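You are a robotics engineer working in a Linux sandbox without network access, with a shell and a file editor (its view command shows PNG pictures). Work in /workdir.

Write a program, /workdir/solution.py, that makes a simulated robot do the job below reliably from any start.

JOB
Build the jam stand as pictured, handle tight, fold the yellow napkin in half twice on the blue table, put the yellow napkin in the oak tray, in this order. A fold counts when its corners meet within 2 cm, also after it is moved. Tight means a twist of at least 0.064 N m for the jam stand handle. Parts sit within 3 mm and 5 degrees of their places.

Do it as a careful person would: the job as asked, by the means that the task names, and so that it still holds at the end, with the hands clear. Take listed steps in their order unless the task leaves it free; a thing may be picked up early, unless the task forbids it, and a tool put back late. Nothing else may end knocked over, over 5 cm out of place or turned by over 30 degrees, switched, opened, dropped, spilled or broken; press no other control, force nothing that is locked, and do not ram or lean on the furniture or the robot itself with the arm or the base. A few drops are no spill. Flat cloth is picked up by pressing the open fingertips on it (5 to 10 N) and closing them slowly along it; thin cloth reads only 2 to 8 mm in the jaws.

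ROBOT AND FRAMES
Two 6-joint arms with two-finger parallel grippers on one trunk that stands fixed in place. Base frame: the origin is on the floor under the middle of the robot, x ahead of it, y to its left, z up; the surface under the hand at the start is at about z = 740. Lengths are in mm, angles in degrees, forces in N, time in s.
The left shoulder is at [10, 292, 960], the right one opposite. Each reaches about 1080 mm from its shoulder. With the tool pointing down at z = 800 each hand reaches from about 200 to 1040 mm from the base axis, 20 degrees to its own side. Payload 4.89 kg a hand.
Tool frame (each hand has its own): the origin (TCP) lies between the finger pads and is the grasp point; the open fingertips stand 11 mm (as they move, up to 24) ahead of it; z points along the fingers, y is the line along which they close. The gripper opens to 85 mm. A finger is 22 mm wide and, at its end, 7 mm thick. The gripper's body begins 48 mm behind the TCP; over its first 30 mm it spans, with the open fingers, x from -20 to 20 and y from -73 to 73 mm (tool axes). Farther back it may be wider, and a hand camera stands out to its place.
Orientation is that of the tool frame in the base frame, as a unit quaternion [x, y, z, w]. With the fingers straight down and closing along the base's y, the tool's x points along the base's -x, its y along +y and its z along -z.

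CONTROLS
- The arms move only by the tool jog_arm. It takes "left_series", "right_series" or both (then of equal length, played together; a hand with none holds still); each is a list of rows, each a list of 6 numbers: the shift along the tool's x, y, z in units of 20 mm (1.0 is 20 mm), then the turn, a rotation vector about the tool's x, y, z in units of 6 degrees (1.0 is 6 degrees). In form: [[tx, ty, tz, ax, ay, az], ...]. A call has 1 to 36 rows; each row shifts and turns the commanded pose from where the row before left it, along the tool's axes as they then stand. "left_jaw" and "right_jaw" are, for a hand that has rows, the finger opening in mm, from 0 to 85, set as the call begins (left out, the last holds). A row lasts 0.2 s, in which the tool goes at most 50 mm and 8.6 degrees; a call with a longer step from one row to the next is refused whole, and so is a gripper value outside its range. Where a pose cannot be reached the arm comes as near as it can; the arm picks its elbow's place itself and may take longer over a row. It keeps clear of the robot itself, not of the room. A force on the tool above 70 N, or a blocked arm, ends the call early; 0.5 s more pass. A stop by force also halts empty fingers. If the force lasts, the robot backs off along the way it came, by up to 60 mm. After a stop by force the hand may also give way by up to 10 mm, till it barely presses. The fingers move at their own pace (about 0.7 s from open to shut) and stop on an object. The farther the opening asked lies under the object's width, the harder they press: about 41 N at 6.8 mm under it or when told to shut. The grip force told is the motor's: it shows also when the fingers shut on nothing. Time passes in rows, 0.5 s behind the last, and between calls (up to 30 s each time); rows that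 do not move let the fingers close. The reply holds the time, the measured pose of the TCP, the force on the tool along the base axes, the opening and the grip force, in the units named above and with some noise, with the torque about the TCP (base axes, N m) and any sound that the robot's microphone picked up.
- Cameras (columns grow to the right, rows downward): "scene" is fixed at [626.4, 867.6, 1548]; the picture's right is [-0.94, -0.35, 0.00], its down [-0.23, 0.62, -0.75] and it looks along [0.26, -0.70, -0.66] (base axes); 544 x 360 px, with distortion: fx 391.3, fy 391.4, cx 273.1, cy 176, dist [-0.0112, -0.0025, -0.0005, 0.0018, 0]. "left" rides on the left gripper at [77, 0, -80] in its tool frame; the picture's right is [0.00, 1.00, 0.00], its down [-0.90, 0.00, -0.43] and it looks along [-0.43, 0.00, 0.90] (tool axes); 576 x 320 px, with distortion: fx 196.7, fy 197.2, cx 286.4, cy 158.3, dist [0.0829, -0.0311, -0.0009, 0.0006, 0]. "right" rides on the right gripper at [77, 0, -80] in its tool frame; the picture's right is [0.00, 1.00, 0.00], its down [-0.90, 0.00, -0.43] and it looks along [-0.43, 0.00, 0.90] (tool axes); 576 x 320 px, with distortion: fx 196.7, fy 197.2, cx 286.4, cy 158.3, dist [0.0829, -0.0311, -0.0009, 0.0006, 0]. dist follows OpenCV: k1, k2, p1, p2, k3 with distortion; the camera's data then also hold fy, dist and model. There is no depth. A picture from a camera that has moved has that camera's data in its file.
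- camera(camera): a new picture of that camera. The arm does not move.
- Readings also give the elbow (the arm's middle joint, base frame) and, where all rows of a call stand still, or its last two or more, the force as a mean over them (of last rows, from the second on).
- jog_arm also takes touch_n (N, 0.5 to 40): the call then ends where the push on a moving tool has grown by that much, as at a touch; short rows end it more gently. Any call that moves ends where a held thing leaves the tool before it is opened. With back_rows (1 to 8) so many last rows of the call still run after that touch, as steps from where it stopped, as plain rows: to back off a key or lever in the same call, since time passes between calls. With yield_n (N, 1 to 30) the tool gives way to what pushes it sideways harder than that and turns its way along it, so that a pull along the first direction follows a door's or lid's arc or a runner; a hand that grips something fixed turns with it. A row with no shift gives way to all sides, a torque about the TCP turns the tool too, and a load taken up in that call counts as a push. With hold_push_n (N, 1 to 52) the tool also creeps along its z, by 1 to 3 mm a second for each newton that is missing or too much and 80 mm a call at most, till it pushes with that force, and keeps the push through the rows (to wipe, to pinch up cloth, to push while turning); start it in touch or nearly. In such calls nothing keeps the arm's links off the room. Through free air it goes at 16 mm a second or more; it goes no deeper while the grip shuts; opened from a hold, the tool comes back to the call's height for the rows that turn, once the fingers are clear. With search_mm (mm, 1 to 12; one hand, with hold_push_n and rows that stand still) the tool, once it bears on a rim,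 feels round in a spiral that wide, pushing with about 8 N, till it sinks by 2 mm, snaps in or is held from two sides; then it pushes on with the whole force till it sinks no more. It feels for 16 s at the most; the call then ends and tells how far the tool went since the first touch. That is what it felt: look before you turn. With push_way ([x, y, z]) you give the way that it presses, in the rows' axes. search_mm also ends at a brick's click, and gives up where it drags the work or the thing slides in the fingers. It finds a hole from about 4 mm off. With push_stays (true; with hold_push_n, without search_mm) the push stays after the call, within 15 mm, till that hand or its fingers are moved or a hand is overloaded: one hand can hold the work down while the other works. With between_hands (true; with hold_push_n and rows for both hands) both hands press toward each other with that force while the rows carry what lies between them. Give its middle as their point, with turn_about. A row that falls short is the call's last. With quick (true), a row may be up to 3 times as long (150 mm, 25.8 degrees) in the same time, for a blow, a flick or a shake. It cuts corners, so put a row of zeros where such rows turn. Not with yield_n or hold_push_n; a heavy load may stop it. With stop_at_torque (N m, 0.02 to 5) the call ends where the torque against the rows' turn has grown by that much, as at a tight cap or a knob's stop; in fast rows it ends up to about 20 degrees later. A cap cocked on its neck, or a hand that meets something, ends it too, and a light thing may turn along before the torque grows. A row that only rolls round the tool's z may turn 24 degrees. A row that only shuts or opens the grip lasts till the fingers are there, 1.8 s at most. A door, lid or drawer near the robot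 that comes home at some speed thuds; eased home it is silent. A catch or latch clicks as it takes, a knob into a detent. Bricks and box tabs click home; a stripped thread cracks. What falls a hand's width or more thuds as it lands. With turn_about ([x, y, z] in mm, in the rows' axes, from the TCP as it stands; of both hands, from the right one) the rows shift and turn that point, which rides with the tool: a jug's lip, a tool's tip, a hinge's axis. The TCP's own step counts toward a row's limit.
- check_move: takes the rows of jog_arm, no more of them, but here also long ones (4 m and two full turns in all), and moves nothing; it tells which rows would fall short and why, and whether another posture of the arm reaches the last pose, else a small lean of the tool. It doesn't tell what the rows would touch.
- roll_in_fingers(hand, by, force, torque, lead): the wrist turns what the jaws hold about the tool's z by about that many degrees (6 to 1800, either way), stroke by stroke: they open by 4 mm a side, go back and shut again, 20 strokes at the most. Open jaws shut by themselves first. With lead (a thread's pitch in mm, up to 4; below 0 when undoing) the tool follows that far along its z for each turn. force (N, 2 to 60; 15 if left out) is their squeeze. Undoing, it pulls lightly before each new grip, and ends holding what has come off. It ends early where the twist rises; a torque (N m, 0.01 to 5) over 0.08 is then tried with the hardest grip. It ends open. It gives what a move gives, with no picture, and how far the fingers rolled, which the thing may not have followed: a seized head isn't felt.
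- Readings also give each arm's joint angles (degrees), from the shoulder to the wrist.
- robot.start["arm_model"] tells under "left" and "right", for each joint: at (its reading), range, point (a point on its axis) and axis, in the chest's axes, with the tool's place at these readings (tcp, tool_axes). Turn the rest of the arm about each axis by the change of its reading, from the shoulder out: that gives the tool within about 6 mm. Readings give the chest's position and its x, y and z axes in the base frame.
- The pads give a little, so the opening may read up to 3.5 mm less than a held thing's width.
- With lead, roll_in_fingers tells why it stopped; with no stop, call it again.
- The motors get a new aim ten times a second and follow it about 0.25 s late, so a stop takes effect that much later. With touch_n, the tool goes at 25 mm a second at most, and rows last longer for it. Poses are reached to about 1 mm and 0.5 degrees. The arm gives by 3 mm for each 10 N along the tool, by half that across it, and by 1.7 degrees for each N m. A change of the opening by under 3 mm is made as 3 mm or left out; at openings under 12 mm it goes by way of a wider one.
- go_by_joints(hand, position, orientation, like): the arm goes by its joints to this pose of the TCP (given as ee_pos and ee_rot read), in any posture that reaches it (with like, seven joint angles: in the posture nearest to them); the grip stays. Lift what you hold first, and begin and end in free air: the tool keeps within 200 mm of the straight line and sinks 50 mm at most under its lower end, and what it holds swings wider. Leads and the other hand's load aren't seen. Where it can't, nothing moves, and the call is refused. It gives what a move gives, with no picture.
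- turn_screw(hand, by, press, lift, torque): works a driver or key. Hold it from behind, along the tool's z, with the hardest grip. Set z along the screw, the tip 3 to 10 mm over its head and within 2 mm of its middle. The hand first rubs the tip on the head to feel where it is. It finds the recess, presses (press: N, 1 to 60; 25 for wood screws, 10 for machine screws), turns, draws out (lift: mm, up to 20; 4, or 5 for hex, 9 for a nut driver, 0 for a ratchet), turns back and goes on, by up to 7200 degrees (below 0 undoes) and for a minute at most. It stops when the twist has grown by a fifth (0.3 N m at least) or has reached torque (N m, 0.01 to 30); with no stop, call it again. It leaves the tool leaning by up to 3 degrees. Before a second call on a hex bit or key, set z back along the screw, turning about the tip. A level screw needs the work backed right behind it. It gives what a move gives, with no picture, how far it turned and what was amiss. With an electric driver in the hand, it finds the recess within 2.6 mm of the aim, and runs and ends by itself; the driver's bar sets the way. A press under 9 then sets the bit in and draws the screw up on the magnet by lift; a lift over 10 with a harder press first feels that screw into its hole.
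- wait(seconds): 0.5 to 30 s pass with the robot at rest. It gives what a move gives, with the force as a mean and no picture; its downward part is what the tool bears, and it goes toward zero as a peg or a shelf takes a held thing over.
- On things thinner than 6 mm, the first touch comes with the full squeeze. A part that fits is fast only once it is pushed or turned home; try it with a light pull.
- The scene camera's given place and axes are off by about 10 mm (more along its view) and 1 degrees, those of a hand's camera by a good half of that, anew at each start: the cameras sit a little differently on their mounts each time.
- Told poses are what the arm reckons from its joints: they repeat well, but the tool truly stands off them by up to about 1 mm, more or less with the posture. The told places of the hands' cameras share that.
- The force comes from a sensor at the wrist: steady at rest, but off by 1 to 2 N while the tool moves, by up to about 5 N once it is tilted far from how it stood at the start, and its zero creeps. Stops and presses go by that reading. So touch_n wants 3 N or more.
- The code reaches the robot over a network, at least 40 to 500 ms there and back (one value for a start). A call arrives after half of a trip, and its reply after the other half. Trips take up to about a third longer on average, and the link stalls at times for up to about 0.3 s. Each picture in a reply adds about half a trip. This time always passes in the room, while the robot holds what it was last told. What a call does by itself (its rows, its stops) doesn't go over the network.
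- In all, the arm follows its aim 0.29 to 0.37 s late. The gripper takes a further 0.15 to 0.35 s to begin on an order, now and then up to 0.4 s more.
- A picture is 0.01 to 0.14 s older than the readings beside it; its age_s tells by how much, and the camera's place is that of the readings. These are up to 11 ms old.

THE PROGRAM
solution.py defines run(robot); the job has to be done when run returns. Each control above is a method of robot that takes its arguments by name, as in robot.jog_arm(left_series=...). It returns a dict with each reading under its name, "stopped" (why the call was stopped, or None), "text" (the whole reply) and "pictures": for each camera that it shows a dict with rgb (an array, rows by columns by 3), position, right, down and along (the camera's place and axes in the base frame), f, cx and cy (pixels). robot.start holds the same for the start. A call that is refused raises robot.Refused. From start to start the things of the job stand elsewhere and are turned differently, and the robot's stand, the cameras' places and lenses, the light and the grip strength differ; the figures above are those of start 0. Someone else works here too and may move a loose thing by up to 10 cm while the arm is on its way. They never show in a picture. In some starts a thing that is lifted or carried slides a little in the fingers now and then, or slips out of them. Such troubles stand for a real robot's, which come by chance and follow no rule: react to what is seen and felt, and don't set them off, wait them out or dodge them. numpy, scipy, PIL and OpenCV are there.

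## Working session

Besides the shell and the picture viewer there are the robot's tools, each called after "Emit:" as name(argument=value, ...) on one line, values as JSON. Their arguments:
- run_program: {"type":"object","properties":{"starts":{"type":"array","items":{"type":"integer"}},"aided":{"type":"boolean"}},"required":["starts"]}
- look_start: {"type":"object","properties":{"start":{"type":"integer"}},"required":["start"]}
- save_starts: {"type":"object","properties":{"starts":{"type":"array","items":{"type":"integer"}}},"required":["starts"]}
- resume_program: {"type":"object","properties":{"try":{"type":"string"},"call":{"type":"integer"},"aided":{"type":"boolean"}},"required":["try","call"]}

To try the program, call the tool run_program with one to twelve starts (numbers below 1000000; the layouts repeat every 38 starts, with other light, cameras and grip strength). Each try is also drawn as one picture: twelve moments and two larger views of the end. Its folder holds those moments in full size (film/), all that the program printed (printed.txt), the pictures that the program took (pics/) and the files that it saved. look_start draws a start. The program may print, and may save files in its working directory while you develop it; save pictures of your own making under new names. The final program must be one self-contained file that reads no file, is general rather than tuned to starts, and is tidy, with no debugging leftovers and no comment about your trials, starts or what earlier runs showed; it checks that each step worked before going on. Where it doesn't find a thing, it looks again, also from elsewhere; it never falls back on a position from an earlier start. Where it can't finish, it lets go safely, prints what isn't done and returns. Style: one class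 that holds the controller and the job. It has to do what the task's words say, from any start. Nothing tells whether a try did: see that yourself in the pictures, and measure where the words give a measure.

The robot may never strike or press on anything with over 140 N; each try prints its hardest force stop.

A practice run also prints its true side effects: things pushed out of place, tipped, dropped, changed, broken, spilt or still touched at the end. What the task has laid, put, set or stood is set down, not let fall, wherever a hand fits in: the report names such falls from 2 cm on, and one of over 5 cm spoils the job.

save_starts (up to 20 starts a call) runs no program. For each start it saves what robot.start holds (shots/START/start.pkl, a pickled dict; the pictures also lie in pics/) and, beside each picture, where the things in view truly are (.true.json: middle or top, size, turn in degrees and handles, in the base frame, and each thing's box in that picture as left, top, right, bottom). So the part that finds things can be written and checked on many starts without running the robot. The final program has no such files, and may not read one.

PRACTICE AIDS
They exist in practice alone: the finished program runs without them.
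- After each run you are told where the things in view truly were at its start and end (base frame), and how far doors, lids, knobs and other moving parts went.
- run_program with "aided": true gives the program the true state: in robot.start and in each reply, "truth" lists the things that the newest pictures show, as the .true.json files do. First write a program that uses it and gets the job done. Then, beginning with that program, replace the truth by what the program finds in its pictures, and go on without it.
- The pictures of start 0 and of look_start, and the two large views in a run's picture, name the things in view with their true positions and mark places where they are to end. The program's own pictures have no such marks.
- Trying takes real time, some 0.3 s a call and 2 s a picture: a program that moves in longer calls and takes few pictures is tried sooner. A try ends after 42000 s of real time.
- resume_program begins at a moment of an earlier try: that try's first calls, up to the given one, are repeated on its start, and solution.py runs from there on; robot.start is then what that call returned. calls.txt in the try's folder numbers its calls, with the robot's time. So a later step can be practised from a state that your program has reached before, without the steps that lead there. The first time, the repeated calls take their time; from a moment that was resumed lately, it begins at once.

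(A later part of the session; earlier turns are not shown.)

```bash
cd /workdir; show(){ cut -c1-200 runs/019_start$1/log.txt | sed 's/stopped in row \([0-9]*\) (\([a-z]*\) hand): the force on the tool changed.*/TOUCHED \1/; s/; the commanded.*//; s/; the command.*//' ; }; for s in 38 41 45; do echo == $s; show $s | grep -B7 -A14 -m1 "left the tool" | grep -v "^   AT \(base\|block\)"; done; echo; echo == 40;  show 40 | grep -B9 -A12 "lid is not in"; echo == 47;  show 47 | grep -B9 -A14 "no longer"
```

```text
== 38
   AT lid [ 920.2 -271.3  740.     0. ] off [0.2 0.7] yaw -8.0 z [740.0, 769.0] tilt 0
   AT lid [ 918.1 -348.8  740.     0. ] off [0.1 0.2] yaw 1.0 z [740.0, 769.0] tilt 0
164 R 400.6 travel<take_standing<fit_round [830.3, -195.6, 856.9] F [0.18, 0.22, -0.27] w 72.0 0.0  
165 LOOK right confirm<take_standing<fit_round
   FIT marmalade [ 828.8 -196.5  740.    -0. ] moved [-0.8 -0.5  0.  -0. ] sight 1.00 match 0.81 off [-0.2  1.5] yaw 7.0 z [740.0, 800.0] tilt 0
166 R 404.8 take_standing<fit_round [828.8, -197.2, 797.8] F [0.2, 0.1, 0.2] w 72.0 0.1  
167 R 406.8 grip<take_standing<fit_round [828.6, -197.2, 797.9] F [-0.4, -0.02, 0.6] w 56.0 36.1  
168 R 409.1 travel<bring<fit_round [811.8, -201.4, 953.7] F [0.2, 0.2, -0.2] w 45.1 0.1 stopped in row 7 (right hand): the held thing left the tool
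HITCH Hitch('stopped in row 7 (right hand): the held thing left the tool
169 R 410.6 recover [812.1, -201.5, 978.9] F [-0.1, -0.2, -0.5] w 45.1 0.0  
170 R 412.5 recover [812.0, -201.6, 978.8] F [0.05, -0.36, -0.54] w 57.1 0.2  
171 L 414.0 recover [579.7, 330.0, 1040.1] F [1.1, -0.3, 0.2] w 0.0 20.8  
172 R 415.6 recover [811.5, -201.5, 1000.0] F [-0.2, -0.1, 0.0] w 57.1 0.1  
173 R 418.9 travel<survey<fit_round [844.8, -340.2, 1009.4] F [-0.14, -0.47, 0.3] w 85.1 0.1  
174 LOOK right survey<fit_round
175 R 424.1 travel<survey<fit_round [907.6, -430.3, 1018.4] F [0.39, 0.09, -0.13] w 85.1 0.1  
176 LOOK right survey<fit_round
177 R 426.9 travel<survey<fit_round [785.0, -479.7, 1009.6] F [-0.03, -0.62, 0.35] w 85.1 0.0  
178 LOOK right survey<fit_round
179 R 430.4 travel<survey<fit_round [888.4, -219.4, 1017.1] F [-0.02, 0.59, -0.02] w 85.1 0.0  
180 LOOK right survey<fit_round
181 R 433.3 travel<survey<fit_round [744.9, -200.8, 1009.6] F [-0.16, -0.22, 0.23] w 85.1 0.1  
== 41
   AT lid [ 913.3 -188.2  740.    -0. ] off [0.3 0.8] yaw -17.0 z [740.0, 769.0] tilt 0
   AT lid [ 834.6 -411.7  740.     0. ] off [-0.4 -0.7] yaw 12.0 z [740.0, 769.0] tilt 0
118 R 304.5 travel<take_standing<fit_round [804.1, -326.6, 857.1] F [-0.16, -0.16, -0.5] w 72.0 0.1  
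119 LOOK right confirm<take_standing<fit_round
   FIT raspberry [ 803.5 -329.1  740.    -0. ] moved [-0.5 -1.4  0.  -0. ] sight 1.00 match 0.85 off [-0.5 -1.1] yaw -3.0 z [740.0, 800.0] tilt 0
120 R 308.3 take_standing<fit_round [803.6, -329.1, 797.8] F [-0.4, -0.3, 0.0] w 72.0 0.0  
121 R 310.3 grip<take_standing<fit_round [803.6, -329.0, 798.0] F [-0.54, -0.17, 0.07] w 55.6 38.0  
122 R 312.3 travel<bring<fit_round [803.4, -329.3, 940.9] F [-0.5, -0.3, -0.9] w 44.8 0.0 stopped in row 6 (right hand): the held thing left the tool
HITCH Hitch('stopped in row 6 (right hand): the held thing left the tool
123 R 313.7 recover [803.5, -329.0, 966.2] F [-0.1, 0.1, -0.8] w 44.8 0.0  
124 R 315.5 recover [803.5, -329.0, 966.3] F [-0.19, 0.06, -0.77] w 57.2 0.0  
125 L 316.9 recover [580.1, 330.1, 1039.8] F [0.2, -0.3, -0.1] w 0.0 30.7  
126 R 318.2 recover [803.5, -329.2, 999.9] F [-0.4, -0.2, -0.7] w 56.8 0.1  
127 R 321.2 travel<survey<fit_round [844.7, -340.0, 1010.3] F [-0.78, 0.07, -0.18] w 84.8 0.0  
128 LOOK right survey<fit_round
129 R 325.4 travel<survey<fit_round [907.3, -430.9, 1017.3] F [0.0, 0.04, -0.76] w 84.8 0.1  
130 LOOK right survey<fit_round
131 R 328.7 travel<survey<fit_round [785.3, -480.4, 1009.9] F [-0.54, -0.39, -0.69] w 84.8 0.0  
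132 LOOK right survey<fit_round
   AT raspberry [ 800.6 -322.8  740.     0. ] off [0.6 1.2] yaw 16.0 z [740.0, 800.0] tilt 0
== 45
16 R 32.2 travel<take_lying<stand_handle [989.9, -262.1, 843.0] F [-0.51, 0.03, 0.08] w 60.4 0.0  
17 LOOK right confirm<take_lying<stand_handle
   FIT lying handle [1004.7 -232.2  740.   -97.8] moved [ 0.2 -5.3 -0.  -5. ] sight 1.00 match 0.75 off [-1.3  1.8] yaw -4.8 z [728.0, 774.0] tilt 87
18 R 34.1 take_lying<stand_handle [997.0, -254.9, 794.8] F [-0.4, -0.2, -0.2] w 21.1 0.1  
19 R 37.5 take_lying<stand_handle [1001.1, -248.2, 767.3] F [-0.4, 0.4, 0.6] w 21.1 0.1 TOUCHED 14
20 R 39.3 grip<take_lying<stand_handle [1001.0, -248.3, 767.4] F [-0.58, -0.05, 0.43] w 10.0 40.9  
21 R 41.2 take_lying<stand_handle [991.9, -264.5, 835.5] F [-0.1, 0.6, -0.7] w 10.0 40.5  
22 R 42.7 travel<bring<stand_handle [976.0, -265.1, 894.7] F [0.0, -0.4, -0.9] w 0.0 30.3 stopped in row 4 (right hand): the held thing left the tool
HITCH Hitch('stopped in row 4 (right hand): the held thing left the tool
23 R 43.9 recover [975.9, -264.6, 920.2] F [-0.5, -0.2, -0.5] w 0.0 30.1  
24 R 45.6 recover [975.9, -264.6, 920.2] F [-0.37, -0.26, -0.46] w 12.0 0.2  
25 L 46.8 recover [579.5, 329.8, 1039.9] F [0.1, 0.0, -0.7] w 85.2 0.1  
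26 R 48.8 recover [879.9, -264.9, 999.5] F [-0.1, -0.1, -0.1] w 12.0 0.0  
27 R 53.3 travel<survey<stand_handle [845.7, -340.0, 1010.7] F [0.36, -0.31, -0.43] w 85.2 0.1  
28 LOOK right survey<stand_handle
29 R 60.0 travel<survey<stand_handle [906.8, -430.3, 1017.7] F [0.33, -0.34, 0.11] w 85.2 0.0  
30 LOOK right survey<stand_handle
   AT lying handle [1003.2 -197.7  740.   -87. ] off [-1.8 11.3] yaw 9.0 z [729.0, 773.0] tilt 86
   AT marmalade [ 864.8 -182.3  740.     0. ] off [-1.2  0.7] yaw 1.0 z [740.0, 800.0] tilt 0
   AT raspberry [ 801.2 -281.5  740.    -0. ] off [-0.8  1.5] yaw -4.0 z [740.0, 800.0] tilt 0

== 40
   AT base [ 677.6 -270.9  740.     4.6] off [-0.4  2.1] yaw -0.4 z [740.0, 771.0] tilt 0
   AT block [ 783.5 -424.5  740.    -0.2] off [ 0.5 -0.5] yaw -0.2 z [740.0, 762.0] tilt 0
   AT lid [ 886.5 -235.4  740.     0. ] off [-0.5  0.6] yaw -13.0 z [740.0, 769.0] tilt 0
   AT lid [ 891.2 -384.9  740.    -0. ] off [0.2 0.1] yaw 6.0 z [740.0, 769.0] tilt 0
195 R 448.7 travel<take_standing<fit_round [886.2, -235.0, 838.6] F [0.41, -0.12, -0.07] w 35.7 0.1  
196 LOOK right confirm<take_standing<fit_round
   FIT lid [ 886.5 -234.9  740.     0. ] moved [ 0.   0.5 -0.   0. ] sight 0.99 match 1.00 off [-0.5  1.1] yaw -13.0 z [740.0, 769.0] tilt 0
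197 R 452.4 take_standing<fit_round [887.1, -235.0, 779.3] F [-0.3, -0.3, 0.5] w 35.7 0.1  
198 R 454.3 grip<take_standing<fit_round [887.1, -235.0, 779.3] F [-0.14, -0.23, 0.43] w 6.6 0.1  
HITCH Hitch('the lid is not in the jaws')
199 R 455.7 recover [886.9, -234.9, 804.4] F [0.2, -0.4, -0.7] w 6.6 0.0  
200 R 457.5 recover [886.8, -234.9, 804.5] F [0.24, -0.29, -0.3] w 18.9 0.1  
201 L 458.9 recover [579.3, 330.5, 1040.0] F [0.1, 0.3, 0.2] w 0.0 29.4  
202 R 461.0 recover [880.2, -235.8, 999.8] F [0.2, -0.3, 0.1] w 18.9 0.0  
203 R 464.4 travel<survey<fit_round [845.5, -339.7, 1009.9] F [-0.15, -0.42, -0.07] w 85.0 0.0  
204 LOOK right survey<fit_round
205 R 468.5 travel<survey<fit_round [907.4, -429.9, 1018.0] F [0.2, -0.59, 0.24] w 85.0 0.0  
206 LOOK right survey<fit_round
207 R 471.6 travel<survey<fit_round [784.5, -479.9, 1011.3] F [-0.56, -0.4, -0.52] w 85.0 0.0  
208 LOOK right survey<fit_round
   AT base [ 677.3 -271.3  740.     4.4] off [-0.7  1.7] yaw -0.6 z [740.0, 771.0] tilt 0
   AT block [ 783.3 -423.5  740.    -0.4] off [0.3 0.5] yaw -0.4 z [740.0, 762.0] tilt 0
== 47
74 LOOK right survey<fit_round
   AT base [ 687.3 -319.1  740.    -1.3] off [ 0.3 -2.1] yaw -0.3 z [740.0, 771.0] tilt 0
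   AT block [ 864.6 -445.   740.    24.7] off [ 1.6 -0. ] yaw 0.7 z [740.0, 762.0] tilt 0
   AT raspberry [ 786.4 -315.   740.    -0. ] off [ 1.4 -0. ] yaw -2.0 z [740.0, 800.0] tilt 0
   AT lid [ 910. -254.  740.   -0.] off [1. 0.] yaw 17.0 z [740.0, 769.0] tilt 0
   AT lid [ 960.3 -398.   740.    -0. ] off [ 0.3 -0. ] yaw -14.0 z [740.0, 769.0] tilt 0
75 R 227.7 travel<take_standing<fit_round [786.2, -315.2, 857.0] F [0.94, -0.23, -0.43] w 72.6 0.0  
76 LOOK right confirm<take_standing<fit_round
   FIT raspberry [ 786.4 -315.   740.    -0. ] moved [0. 0. 0. 0.] sight 1.00 match 0.00 off [-30.6  43. ] yaw -1.0 z [740.0, 800.0] tilt 0
HITCH Hitch('the raspberry is no longer where it was')
77 R 229.4 recover [786.2, -315.1, 882.6] F [0.7, -0.2, -1.2] w 72.6 0.0  
78 R 231.2 recover [786.1, -315.1, 881.4] F [0.69, -0.54, -0.56] w 85.1 0.1  
79 L 232.6 recover [579.7, 329.9, 1040.0] F [0.5, -0.5, 0.0] w 0.0 33.0  
80 R 234.3 recover [786.0, -315.0, 1001.0] F [1.4, -0.2, -0.3] w 85.1 0.0  
81 R 237.0 travel<survey<fit_round [845.6, -339.5, 1009.1] F [0.82, 0.46, -0.53] w 85.1 0.1  
82 LOOK right survey<fit_round
83 R 241.7 travel<survey<fit_round [907.1, -430.2, 1018.1] F [0.96, -0.35, -0.11] w 85.1 0.1  
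84 LOOK right survey<fit_round
85 R 245.0 travel<survey<fit_round [785.2, -479.7, 1009.6] F [0.57, 0.43, -0.99] w 85.1 0.0  
86 LOOK right survey<fit_round
   AT base [ 688.  -315.   740.    -0.8] off [1. 2.] yaw 0.2 z [740.0, 771.0] tilt 0
   AT block [ 865.2 -443.9  740.    25. ] off [2.2 1.1] yaw 1.0 z [740.0, 762.0] tilt 0
   AT raspberry [ 818.5 -356.5  740.     0. ] off [1.5 1.5] yaw -1.0 z [740.0, 800.0] tilt 0
   AT lid [ 960.6 -397.7  740.     0. ] off [0.6 0.3] yaw -14.0 z [740.0, 769.0] tilt 0
```

```bash
cd /workdir; show(){ cut -c1-200 runs/019_start$1/log.txt | sed 's/stopped in row \([0-9]*\) (\([a-z]*\) hand): the force on the tool changed.*/TOUCHED \1/; s/; the commanded.*//; s/; the command.*//; s/np.float64//g; s/array//g' ; }; for s in 48 41 47 44 40; do echo == $s; show $s | awk '/LOOK right fold_once/{f=1} /FAILED/{f=0} f' | grep -v LOOK | awk -v s=$s '{ if (s==48 || s==40 || s==44 || 1) print}' | sed 's/<fold_once//; s/<fold_again//; s/<lay_in_tray//' | cut -c1-150 | if [ $s = 48 ]; then cat; else grep -E "NAP|CLOTH|pinch_up|fold_once|fold_again|take_at|lay_in" | awk '!/pinch_up/ || /w [0-9]\.[0-9]/' | awk '!/take_at/ || /w [0-9]\.[0-9]/'; fi; done
```

```text
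== 48
   NAP spread 502 AD 357 BC 358 [[637, 177, 741], [679, -172, 741], [1034, -129, 741], [991, 221, 741]] 751.0
   CLOTH (([835.8,  24.3, 742. ]), 6.5, ([355.2, 347.8]), np.False_)
337 L 677.3 pinch_up [816.9, 181.9, 766.9] F [0.6, 0.4, 0.9] w 30.1 0.1  
337 R 677.3 pinch_up [854.8, -133.0, 767.1] F [-0.6, -0.5, 0.5] w 30.1 0.0  
338 L 678.8 pinch_up [817.3, 181.6, 764.5] F [-0.27, 0.81, 6.14] w 30.4 0.7  
338 R 678.8 pinch_up [854.8, -132.9, 765.0] F [-1.69, -0.53, 5.84] w 30.4 0.7  
339 L 685.2 pinch_up [817.1, 181.6, 765.1] F [-0.93, 0.6, 7.86] w 2.5 6.1  
339 R 685.2 pinch_up [855.0, -132.8, 765.5] F [-0.26, -0.01, 8.22] w 2.5 7.3  
340 L 686.8 pinch_up [816.0, 181.6, 777.8] F [0.5, 0.4, -0.2] w 2.5 5.7  
340 R 686.8 pinch_up [854.0, -133.4, 778.5] F [-0.4, -0.4, -0.6] w 2.5 7.6  
341 L 691.6 fold_once [576.1, 182.6, 954.5] F [1.3, 0.3, 0.1] w 2.5 6.0  
341 R 691.6 fold_once [575.7, -135.8, 954.1] F [0.7, -0.6, -0.2] w 2.5 7.3  
342 L 697.0 fold_once [762.4, 183.1, 771.1] F [0.6, 0.4, 0.7] w 2.5 6.1  
342 R 697.0 fold_once [760.7, -133.9, 770.8] F [-1.3, 0.1, 0.0] w 2.5 7.1  
343 L 698.7 fold_once [762.4, 183.1, 771.0] F [0.77, 0.36, 0.76] w 25.1 0.1  
344 L 700.5 fold_once [763.1, 183.6, 861.4] F [0.8, 0.3, 0.0] w 25.1 0.1  
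345 L 703.9 look_at_napkin [746.9, 83.8, 949.8] F [0.8, 0.3, -0.5] w 85.2 0.0  
   NAP spread 360 AD 2 BC 5 [[589, 206, 741], [586, -152, 741], [587, -154, 736], [589, 204, 740]] 761.0
   CLOTH (([682.8,  24.3, 742. ]), 0.0, ([162.1, 351.5]), np.True_)
347 L 708.2 fold_again [559.3, 58.2, 830.2] F [0.6, 0.0, 0.4] w 62.3 0.1  
348 L 711.5 take_at_edge [594.5, -137.4, 761.4] F [-2.5, -0.1, -2.3] w 62.9 1.9  
349 L 713.5 take_at_edge [578.6, -137.1, 751.7] F [0.4, -0.6, 0.3] w 1.9 34.7  
350 L 714.5 take_at_edge [578.5, -137.2, 751.7] F [0.46, -0.45, 0.41] w 1.9 35.3  
351 L 722.1 fold_again [577.2, 185.5, 761.9] F [0.4, -0.6, 1.2] w 1.9 34.8  
351 R 722.1 fold_again [738.2, 177.3, 774.3] F [0.0, -1.1, 0.8] w 2.5 7.7  
352 L 723.9 fold_again [577.3, 185.7, 760.7] F [0.32, -0.4, 0.89] w 13.9 0.0  
353 L 726.5 fold_again [527.2, 185.4, 821.2] F [0.4, -0.2, 0.1] w 13.9 0.0  
354 R 728.7 fold_again [738.2, 177.3, 774.3] F [-0.07, -0.65, 0.24] w 22.3 0.1  
355 R 731.6 fold_again [698.6, 117.2, 874.5] F [0.4, -0.8, -0.4] w 22.3 0.0  
356 R 735.0 look_at_napkin [732.9, 92.6, 954.0] F [-0.2, 0.3, -0.3] w 85.2 0.0  
   NAP spread 8 AD 1 BC 1 [[584, 201, 740], [587, 207, 740], [586, 207, 741], [584, 200, 739]] 762.0
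   CLOTH (([685.7, 124.7, 742. ]), 1.8, ([169.4, 171.3]), np.True_)
358 L 737.7 lay_in_tray [530.3, 191.4, 820.3] F [-0.1, -0.3, 0.5] w 49.9 0.2  
358 R 737.7 lay_in_tray [639.1, -150.1, 980.2] F [0.4, 0.1, 0.4] w 50.5 0.1  
359 L 739.9 take_at_edge [594.0, 192.9, 761.1] F [-1.2, -0.6, -1.1] w 62.0 1.0  
360 L 741.8 take_at_edge [578.3, 191.2, 752.7] F [1.0, 0.1, 3.0] w 2.8 34.8  
361 L 742.8 take_at_edge [578.2, 191.2, 752.7] F [0.98, 0.13, 3.07] w 2.8 35.0  
362 L 750.8 lay_in_tray [903.5, 424.1, 785.3] F [0.3, 0.0, 0.3] w 2.8 35.3  
363 L 752.4 lay_in_tray [938.3, 441.2, 780.1] F [-0.9, -1.6, 8.6] w 3.1 35.2  
364 L 754.4 lay_in_tray [937.2, 443.4, 776.0] F [0.7, 0.0, 0.4] w 13.9 0.2  
365 L 755.6 lay_in_tray [937.3, 443.2, 776.0] F [0.79, -0.03, 0.28] w 13.9 0.0  
366 L 758.4 lay_in_tray [938.6, 442.8, 889.5] F [0.8, 0.8, -0.3] w 13.9 0.1  
367 L 760.7 look_at_napkin [906.7, 397.6, 953.4] F [0.9, 1.0, -0.4] w 85.2 0.1  
   NAP spread 10 AD 1 BC 4 [[956, 466, 747], [965, 462, 747], [962, 464, 748], [956, 466, 746]] 766.0
   CLOTH (([852.7, 404.4, 748. ]), -18.4, ([174.2, 176.8]), np.False_)
369 L 762.4 look_at_napkin [929.7, 437.4, 988.5] F [0.6, 0.2, -0.3] w 85.2 0.1  
   NAP spread 10 AD 1 BC 4 [[956, 466, 747], [965, 462, 747], [962, 464, 748], [956, 466, 746]] 766.0
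   CLOTH (([852.4, 404. , 748. ]), -18.4, ([173.9, 175.8]), np.False_)
371 L 765.7  [579.9, 330.1, 1038.4] F [1.1, 0.5, 0.4] w 85.2 0.2  
371 R 765.7  [580.9, -329.6, 1040.2] F [0.0, 0.3, 0.6] w 50.5 0.1  
END 765.7
== 41
   NAP spread 502 AD 357 BC 358 [[637, 177, 741], [679, -172, 741], [1034, -129, 741], [991, 221, 741]] 751.0
   CLOTH (([835.4,  25.2, 742. ]), 6.7, ([355., 348.]), np.False_)
308 L 652.5 pinch_up [816.3, 181.9, 765.0] F [0.24, -1.1, 7.78] w 2.0 38.2  
308 R 652.5 pinch_up [856.1, -131.2, 764.7] F [-2.21, -0.62, 8.41] w 1.6 4.8  
309 L 654.1 pinch_up [815.0, 182.8, 777.9] F [0.0, -0.9, -0.4] w 2.0 37.8  
309 R 654.1 pinch_up [854.3, -130.0, 778.8] F [0.1, 0.0, -1.0] w 1.2 3.9  
310 L 659.0 fold_once [575.1, 184.0, 952.5] F [0.1, -0.4, -0.3] w 2.0 37.8  
310 R 659.0 fold_once [575.3, -131.8, 953.1] F [0.3, 0.1, -0.2] w 1.2 3.4  
311 L 664.4 fold_once [761.0, 183.5, 772.1] F [-0.8, 0.8, -1.1] w 2.0 38.0  
311 R 664.4 fold_once [761.1, -132.1, 770.9] F [0.1, -0.5, -0.7] w 1.2 2.9  
312 L 666.1 fold_once [761.1, 183.5, 771.9] F [-0.75, 0.41, -0.77] w 24.8 0.0  
313 L 667.9 fold_once [760.6, 184.1, 861.6] F [-0.5, -0.1, -1.3] w 24.8 0.0  
   NAP spread 375 AD 18 BC 27 [[592, 218, 740], [575, -138, 724], [590, -157, 736], [587, 201, 739]] 755.0
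   CLOTH (([681.2,  28.3, 742. ]), 0.0, ([159.1, 362.1]), np.True_)
316 L 675.7 fold_again [560.0, 56.9, 829.8] F [2.5, -1.0, 1.8] w 62.4 0.0  
318 L 681.1 take_at_edge [578.4, -138.7, 751.5] F [3.2, -1.5, 2.1] w 3.2 38.0  
319 L 682.1 take_at_edge [578.4, -138.7, 751.5] F [3.18, -1.54, 2.17] w 3.2 38.0  
320 L 684.2 fold_again [577.5, -96.6, 818.4] F [3.2, -1.5, 1.3] w 3.2 38.2 stopped in row 7 (right hand): the held thing left the tool
320 R 684.2 fold_again [746.6, -93.6, 838.0] F [0.2, -0.5, -0.8] w 0.4 0.1 stopped in row 7 (right hand): the held thing left the tool
== 47
   NAP spread 502 AD 357 BC 358 [[637, 177, 741], [679, -172, 741], [1034, -129, 741], [991, 221, 741]] 751.0
   CLOTH (([836.4,  24.4, 742. ]), 7.0, ([356. , 348.2]), np.False_)
231 L 514.7 pinch_up [816.7, 181.6, 765.1] F [1.16, -1.07, 7.76] w 1.9 40.6  
231 R 514.7 pinch_up [857.6, -132.1, 765.2] F [-0.41, 0.86, 8.19] w 1.5 5.7  
232 L 516.4 pinch_up [815.8, 181.8, 778.2] F [0.3, -0.5, 0.4] w 1.9 40.7  
232 R 516.4 pinch_up [854.8, -133.1, 777.3] F [1.5, 0.0, -1.6] w 1.5 4.0  
233 L 521.3 fold_once [574.4, 180.8, 954.2] F [0.3, -0.2, 0.2] w 1.9 41.1  
233 R 521.3 fold_once [574.5, -132.9, 953.2] F [1.5, -0.3, -1.5] w 1.1 5.4  
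234 L 526.8 fold_once [762.0, 183.2, 771.0] F [0.1, 0.3, 1.2] w 1.9 40.9  
234 R 526.8 fold_once [761.6, -133.3, 772.2] F [0.8, 0.3, -1.5] w 1.1 4.5  
235 L 528.7 fold_once [761.9, 183.2, 770.9] F [-0.06, 0.14, 1.14] w 24.7 0.0  
236 L 530.5 fold_once [762.4, 183.2, 861.3] F [0.1, -0.3, 0.4] w 24.7 0.0  
   NAP spread 375 AD 16 BC 25 [[592, 218, 740], [575, -139, 726], [589, -157, 737], [588, 202, 740]] 755.0
   CLOTH (([682.2,  27.1, 742. ]), 0.0, ([162.1, 362.1]), np.True_)
239 L 538.3 fold_again [560.0, 53.6, 829.0] F [-1.2, -2.2, -0.9] w 61.9 0.1  
241 L 543.7 take_at_edge [577.9, -141.6, 751.5] F [0.0, -2.8, 1.0] w 1.5 41.3  
242 L 544.6 take_at_edge [577.8, -141.6, 751.3] F [0.23, -2.74, 1.09] w 1.5 40.8  
243 L 547.0 fold_again [577.5, -81.7, 829.4] F [-1.8, -2.9, -1.3] w 1.5 41.0 stopped in row 8 (right hand): the held thing left the tool
243 R 547.0 fold_again [744.9, -79.4, 849.3] F [1.3, 0.3, -1.1] w 0.0 0.1 stopped in row 8 (right hand): the held thing left the tool
== 44
   NAP spread 502 AD 357 BC 358 [[637, 177, 741], [679, -172, 741], [1034, -129, 741], [991, 221, 741]] 751.0
   CLOTH (([836. ,  23.8, 742. ]), 6.7, ([355.8, 348.4]), np.False_)
335 L 778.1 pinch_up [817.4, 181.6, 765.8] F [-0.28, 0.87, 8.06] w 2.3 5.9  
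335 R 778.1 pinch_up [855.5, -133.3, 765.1] F [-0.15, -0.07, 7.82] w 1.9 6.4  
336 L 779.9 pinch_up [817.2, 182.1, 778.5] F [-0.8, 0.5, 0.2] w 2.3 4.6  
336 R 779.9 pinch_up [855.5, -134.3, 777.8] F [-0.5, 0.2, 0.3] w 1.9 6.4  
337 L 785.2 fold_once [575.5, 182.4, 954.3] F [-0.5, 0.2, 0.1] w 2.3 4.9  
337 R 785.2 fold_once [574.8, -133.2, 953.4] F [0.5, 0.4, -0.1] w 1.9 6.7  
338 L 790.9 fold_once [761.9, 183.5, 771.5] F [-0.4, -0.4, -1.1] w 2.3 5.4  
338 R 790.9 fold_once [761.5, -135.1, 770.8] F [-0.4, -0.5, 1.0] w 1.9 5.8  
339 L 792.9 fold_once [761.9, 183.5, 771.6] F [-0.61, -0.6, -1.01] w 25.1 0.1  
340 L 795.2 fold_once [762.4, 183.7, 861.3] F [0.3, -0.6, -1.6] w 25.1 0.1  
   NAP spread 363 AD 5 BC 5 [[589, 207, 740], [588, -151, 740], [589, -156, 739], [588, 202, 740]] 761.0
   CLOTH (([682.8,  22.6, 742. ]), 0.0, ([162.1, 354.5]), np.True_)
343 L 804.0 fold_again [560.7, 54.6, 829.4] F [-0.8, 0.7, 1.4] w 61.9 0.1  
345 L 809.9 take_at_edge [578.5, -140.2, 751.1] F [-0.9, 0.4, 0.4] w 1.9 31.8  
346 L 811.1 take_at_edge [578.5, -140.2, 751.2] F [-0.73, 0.45, 0.27] w 1.9 31.7  
347 L 819.1 fold_again [583.0, 187.8, 763.8] F [14.0, 2.3, 2.0] w 1.9 31.7  
347 R 819.1 fold_again [734.2, 178.6, 774.3] F [-13.8, -3.1, 3.5] w 1.5 5.0  
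348 L 822.2 fold_again [586.3, 189.1, 764.0] F [2.06, 0.39, 1.95] w 14.1 0.0  
349 L 825.1 fold_again [529.3, 187.0, 823.4] F [0.0, 0.6, 1.4] w 14.1 0.2  
350 R 827.4 fold_again [738.5, 178.0, 773.7] F [0.61, 0.38, 1.85] w 21.7 0.1  
351 R 830.7 fold_again [699.2, 117.2, 874.0] F [-0.1, 0.7, 0.9] w 22.0 0.1  
   NAP spread 69 AD 5 BC 31 [[583, 202, 739], [633, 245, 741], [605, 232, 741], [583, 197, 739]] 767.0
   CLOTH (([690.2, 141.1, 742. ]), 0.0, ([177.3, 195.5]), np.True_)
354 L 837.8 lay_in_tray [529.8, 215.7, 820.9] F [-0.2, -1.1, 1.6] w 50.2 0.1  
354 R 837.8 lay_in_tray [639.7, -150.6, 980.5] F [0.3, 0.1, 1.2] w 50.5 0.0  
356 L 842.4 take_at_edge [579.0, 215.4, 751.9] F [0.1, 0.4, 1.3] w 0.0 25.3  
357 L 843.6 take_at_edge [578.9, 215.4, 751.8] F [0.02, 0.48, 1.54] w 0.0 26.2  
360 L 850.8 take_at_edge [578.6, 215.4, 750.2] F [-7.5, 0.7, 0.4] w 0.8 31.8  
361 L 852.0 take_at_edge [578.6, 215.4, 750.2] F [-7.46, 0.74, 0.57] w 0.8 31.0  
364 L 860.2 take_at_edge [578.9, 216.1, 749.0] F [-22.6, 2.1, -9.2] w 1.9 31.8  
365 L 861.4 take_at_edge [578.9, 216.1, 749.0] F [-22.38, 1.98, -9.21] w 1.9 31.6  
== 40
   NAP spread 502 AD 357 BC 358 [[637, 177, 741], [679, -172, 741], [1034, -129, 741], [991, 221, 741]] 751.0
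   CLOTH (([836.4,  24.5, 742. ]), 6.9, ([355.3, 348.3]), np.False_)
322 L 681.0 pinch_up [816.2, 180.8, 765.2] F [-0.05, -0.78, 7.81] w 2.1 37.9  
322 R 681.0 pinch_up [856.1, -131.7, 765.1] F [-1.22, -1.79, 8.28] w 2.4 7.0  
323 L 682.6 pinch_up [816.3, 181.9, 777.7] F [0.0, -0.7, 0.3] w 2.1 37.8  
323 R 682.6 pinch_up [854.1, -132.3, 778.1] F [0.0, -0.5, -0.7] w 2.1 5.4  
324 L 687.3 fold_once [575.6, 182.4, 953.2] F [-0.1, 0.0, 0.1] w 2.1 37.7  
324 R 687.3 fold_once [576.4, -133.1, 953.7] F [0.1, -0.8, -0.3] w 2.1 5.1  
325 L 692.7 fold_once [762.3, 182.7, 771.9] F [-0.4, -0.2, 0.8] w 2.1 37.6  
325 R 692.7 fold_once [761.1, -134.4, 769.8] F [-0.8, -0.4, -0.1] w 2.1 4.6  
326 L 694.7 fold_once [762.2, 182.7, 771.9] F [-0.49, -0.2, 0.87] w 24.8 0.1  
327 L 696.5 fold_once [761.8, 182.8, 861.9] F [0.2, -0.1, -0.1] w 24.8 0.2  
   NAP spread 364 AD 6 BC 6 [[590, 208, 741], [589, -150, 741], [589, -156, 740], [588, 202, 740]] 759.0
   CLOTH (([682.5,  24. , 742. ]), 0.0, ([160.6, 353. ]), np.True_)
330 L 704.1 fold_again [560.4, 55.7, 830.3] F [0.0, 0.6, 0.1] w 62.6 0.0  
332 L 709.5 take_at_edge [578.7, -140.3, 751.4] F [-0.2, 1.3, -0.2] w 2.1 37.7  
333 L 710.4 take_at_edge [578.6, -140.4, 751.2] F [-0.27, 1.17, -0.03] w 2.1 38.1  
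334 L 718.0 fold_again [584.2, 189.5, 762.4] F [14.4, 1.9, 0.0] w 2.1 38.1  
334 R 718.0 fold_again [733.0, 178.0, 773.5] F [-14.1, -2.8, 0.2] w 2.1 4.5  
335 L 720.8 fold_again [586.7, 190.0, 762.9] F [1.38, 0.63, 1.01] w 13.6 0.1  
336 L 723.3 fold_again [529.7, 189.0, 822.2] F [0.5, 0.8, -0.9] w 14.0 0.1  
337 R 725.1 fold_again [737.8, 177.2, 773.7] F [-0.75, -0.6, 0.2] w 22.0 0.1  
338 R 728.2 fold_again [697.8, 117.4, 874.1] F [-0.3, -0.4, -0.2] w 22.0 0.0  
   NAP spread 43 AD 6 BC 19 [[581, 209, 739], [620, 216, 749], [608, 229, 741], [581, 203, 738]] 772.0
   CLOTH (([690.8, 141.7, 742. ]), 0.0, ([177.3, 165.2]), np.True_)
341 L 734.2 lay_in_tray [530.3, 211.2, 819.9] F [0.5, 0.5, -0.9] w 50.0 0.1  
341 R 734.2 lay_in_tray [639.3, -149.5, 979.6] F [-0.8, -0.3, -0.1] w 50.0 0.0  
343 L 738.4 take_at_edge [579.0, 211.2, 752.8] F [-3.4, 2.0, 0.2] w 1.8 37.2  
344 L 739.3 take_at_edge [578.9, 211.2, 752.8] F [-3.3, 1.83, 0.55] w 1.8 38.1  
347 L 745.5 take_at_edge [579.5, 211.3, 753.3] F [-12.9, 1.7, -5.5] w 2.1 35.5  
348 L 746.4 take_at_edge [579.5, 211.3, 753.3] F [-12.82, 1.27, -5.25] w 2.1 35.6  
351 L 754.2 take_at_edge [578.7, 211.8, 749.1] F [-30.4, 0.0, -23.1] w 3.5 37.6  
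352 L 755.1 take_at_edge [578.7, 211.8, 749.1] F [-30.11, -0.07, -22.72] w 3.5 37.8  
353 L 763.1 lay_in_tray [930.1, 401.8, 817.5] F [-0.4, -0.6, 0.1] w 2.4 37.7  
354 L 765.3 lay_in_tray [995.1, 444.0, 801.3] F [-0.7, -0.3, 0.0] w 2.4 37.5  
```

```bash
cd /workdir; ls; ls src dev runs; wc -l src/*.py
```

```text
__pycache__
dev
pics
runs
shots
solution.py
src
start0
view
dev:
base.py
build.sh
col.py
crop.py
dry.py
dry2.py
e1.py
e10.py
e11.py
e12.py
e2.py
e3.py
e4.py
e5.py
e6.py
e7.py
e8.py
e9.py
fix.pkl
h.py
jam6.py
kin.py
mont.py
nap10.py
nap11.py
nap12.py
nap6.py
nap7.py
nap8.py
nap9.py
probe.py
r.sh
reach.py
res.sh
sheet.py
show.sh
vis.py
vis2.py

runs:
003_start0
004_start0
005_start0
006_start0
006_start1
006_start2
006_start3
007_start0
007_start1
007_start2
007_start3
007_start4
007_start5
007_start6
007_start7
008_start0
008_start1
008_start2
008_start3
008_start4
008_start5
009_start0
009_start11
009_start12
009_start13
009_start14
009_start16
009_start19
009_start2
009_start24
009_start4
009_start6
009_start7
010_start0
010_start1
010_start11
010_start12
010_start13
010_start16
010_start3
010_start4
010_start6
010_start7
010_start8
010_start9
011_start0
011_start1
011_start11
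011_start12
011_start13
011_start16
011_start3
011_start4
011_start6
011_start7
011_start8
011_start9
012_start0
013_start0
014_start0
015_start0
015_start1
015_start11
015_start12
015_start13
015_start16
015_start3
015_start4
015_start6
015_start7
015_start8
015_start9
016_start0
016_start1
016_start11
016_start14
016_start4
016_start8
017_start0
017_start1
017_start11
017_start14
017_start2
017_start3
017_start4
017_start5
017_start6
017_start8
018_start0
018_start1
018_start11
018_start14
018_start2
018_start3
018_start4
018_start5
018_start6
018_start7
018_start8
018_start9
019_start38
019_start39
019_start40
019_start41
019_start42
019_start43
019_start44
019_start45
019_start46
019_start47
019_start48
019_start52

src:
a_head.py
b_vision.py
c_move.py
d_find.py
e_stand.py
f_napkin.py
g_run.py
z_end.py
  128 src/a_head.py
  254 src/b_vision.py
  155 src/c_move.py
   84 src/d_find.py
  273 src/e_stand.py
  149 src/f_napkin.py
   11 src/g_run.py
    3 src/z_end.py
 1057 total
```

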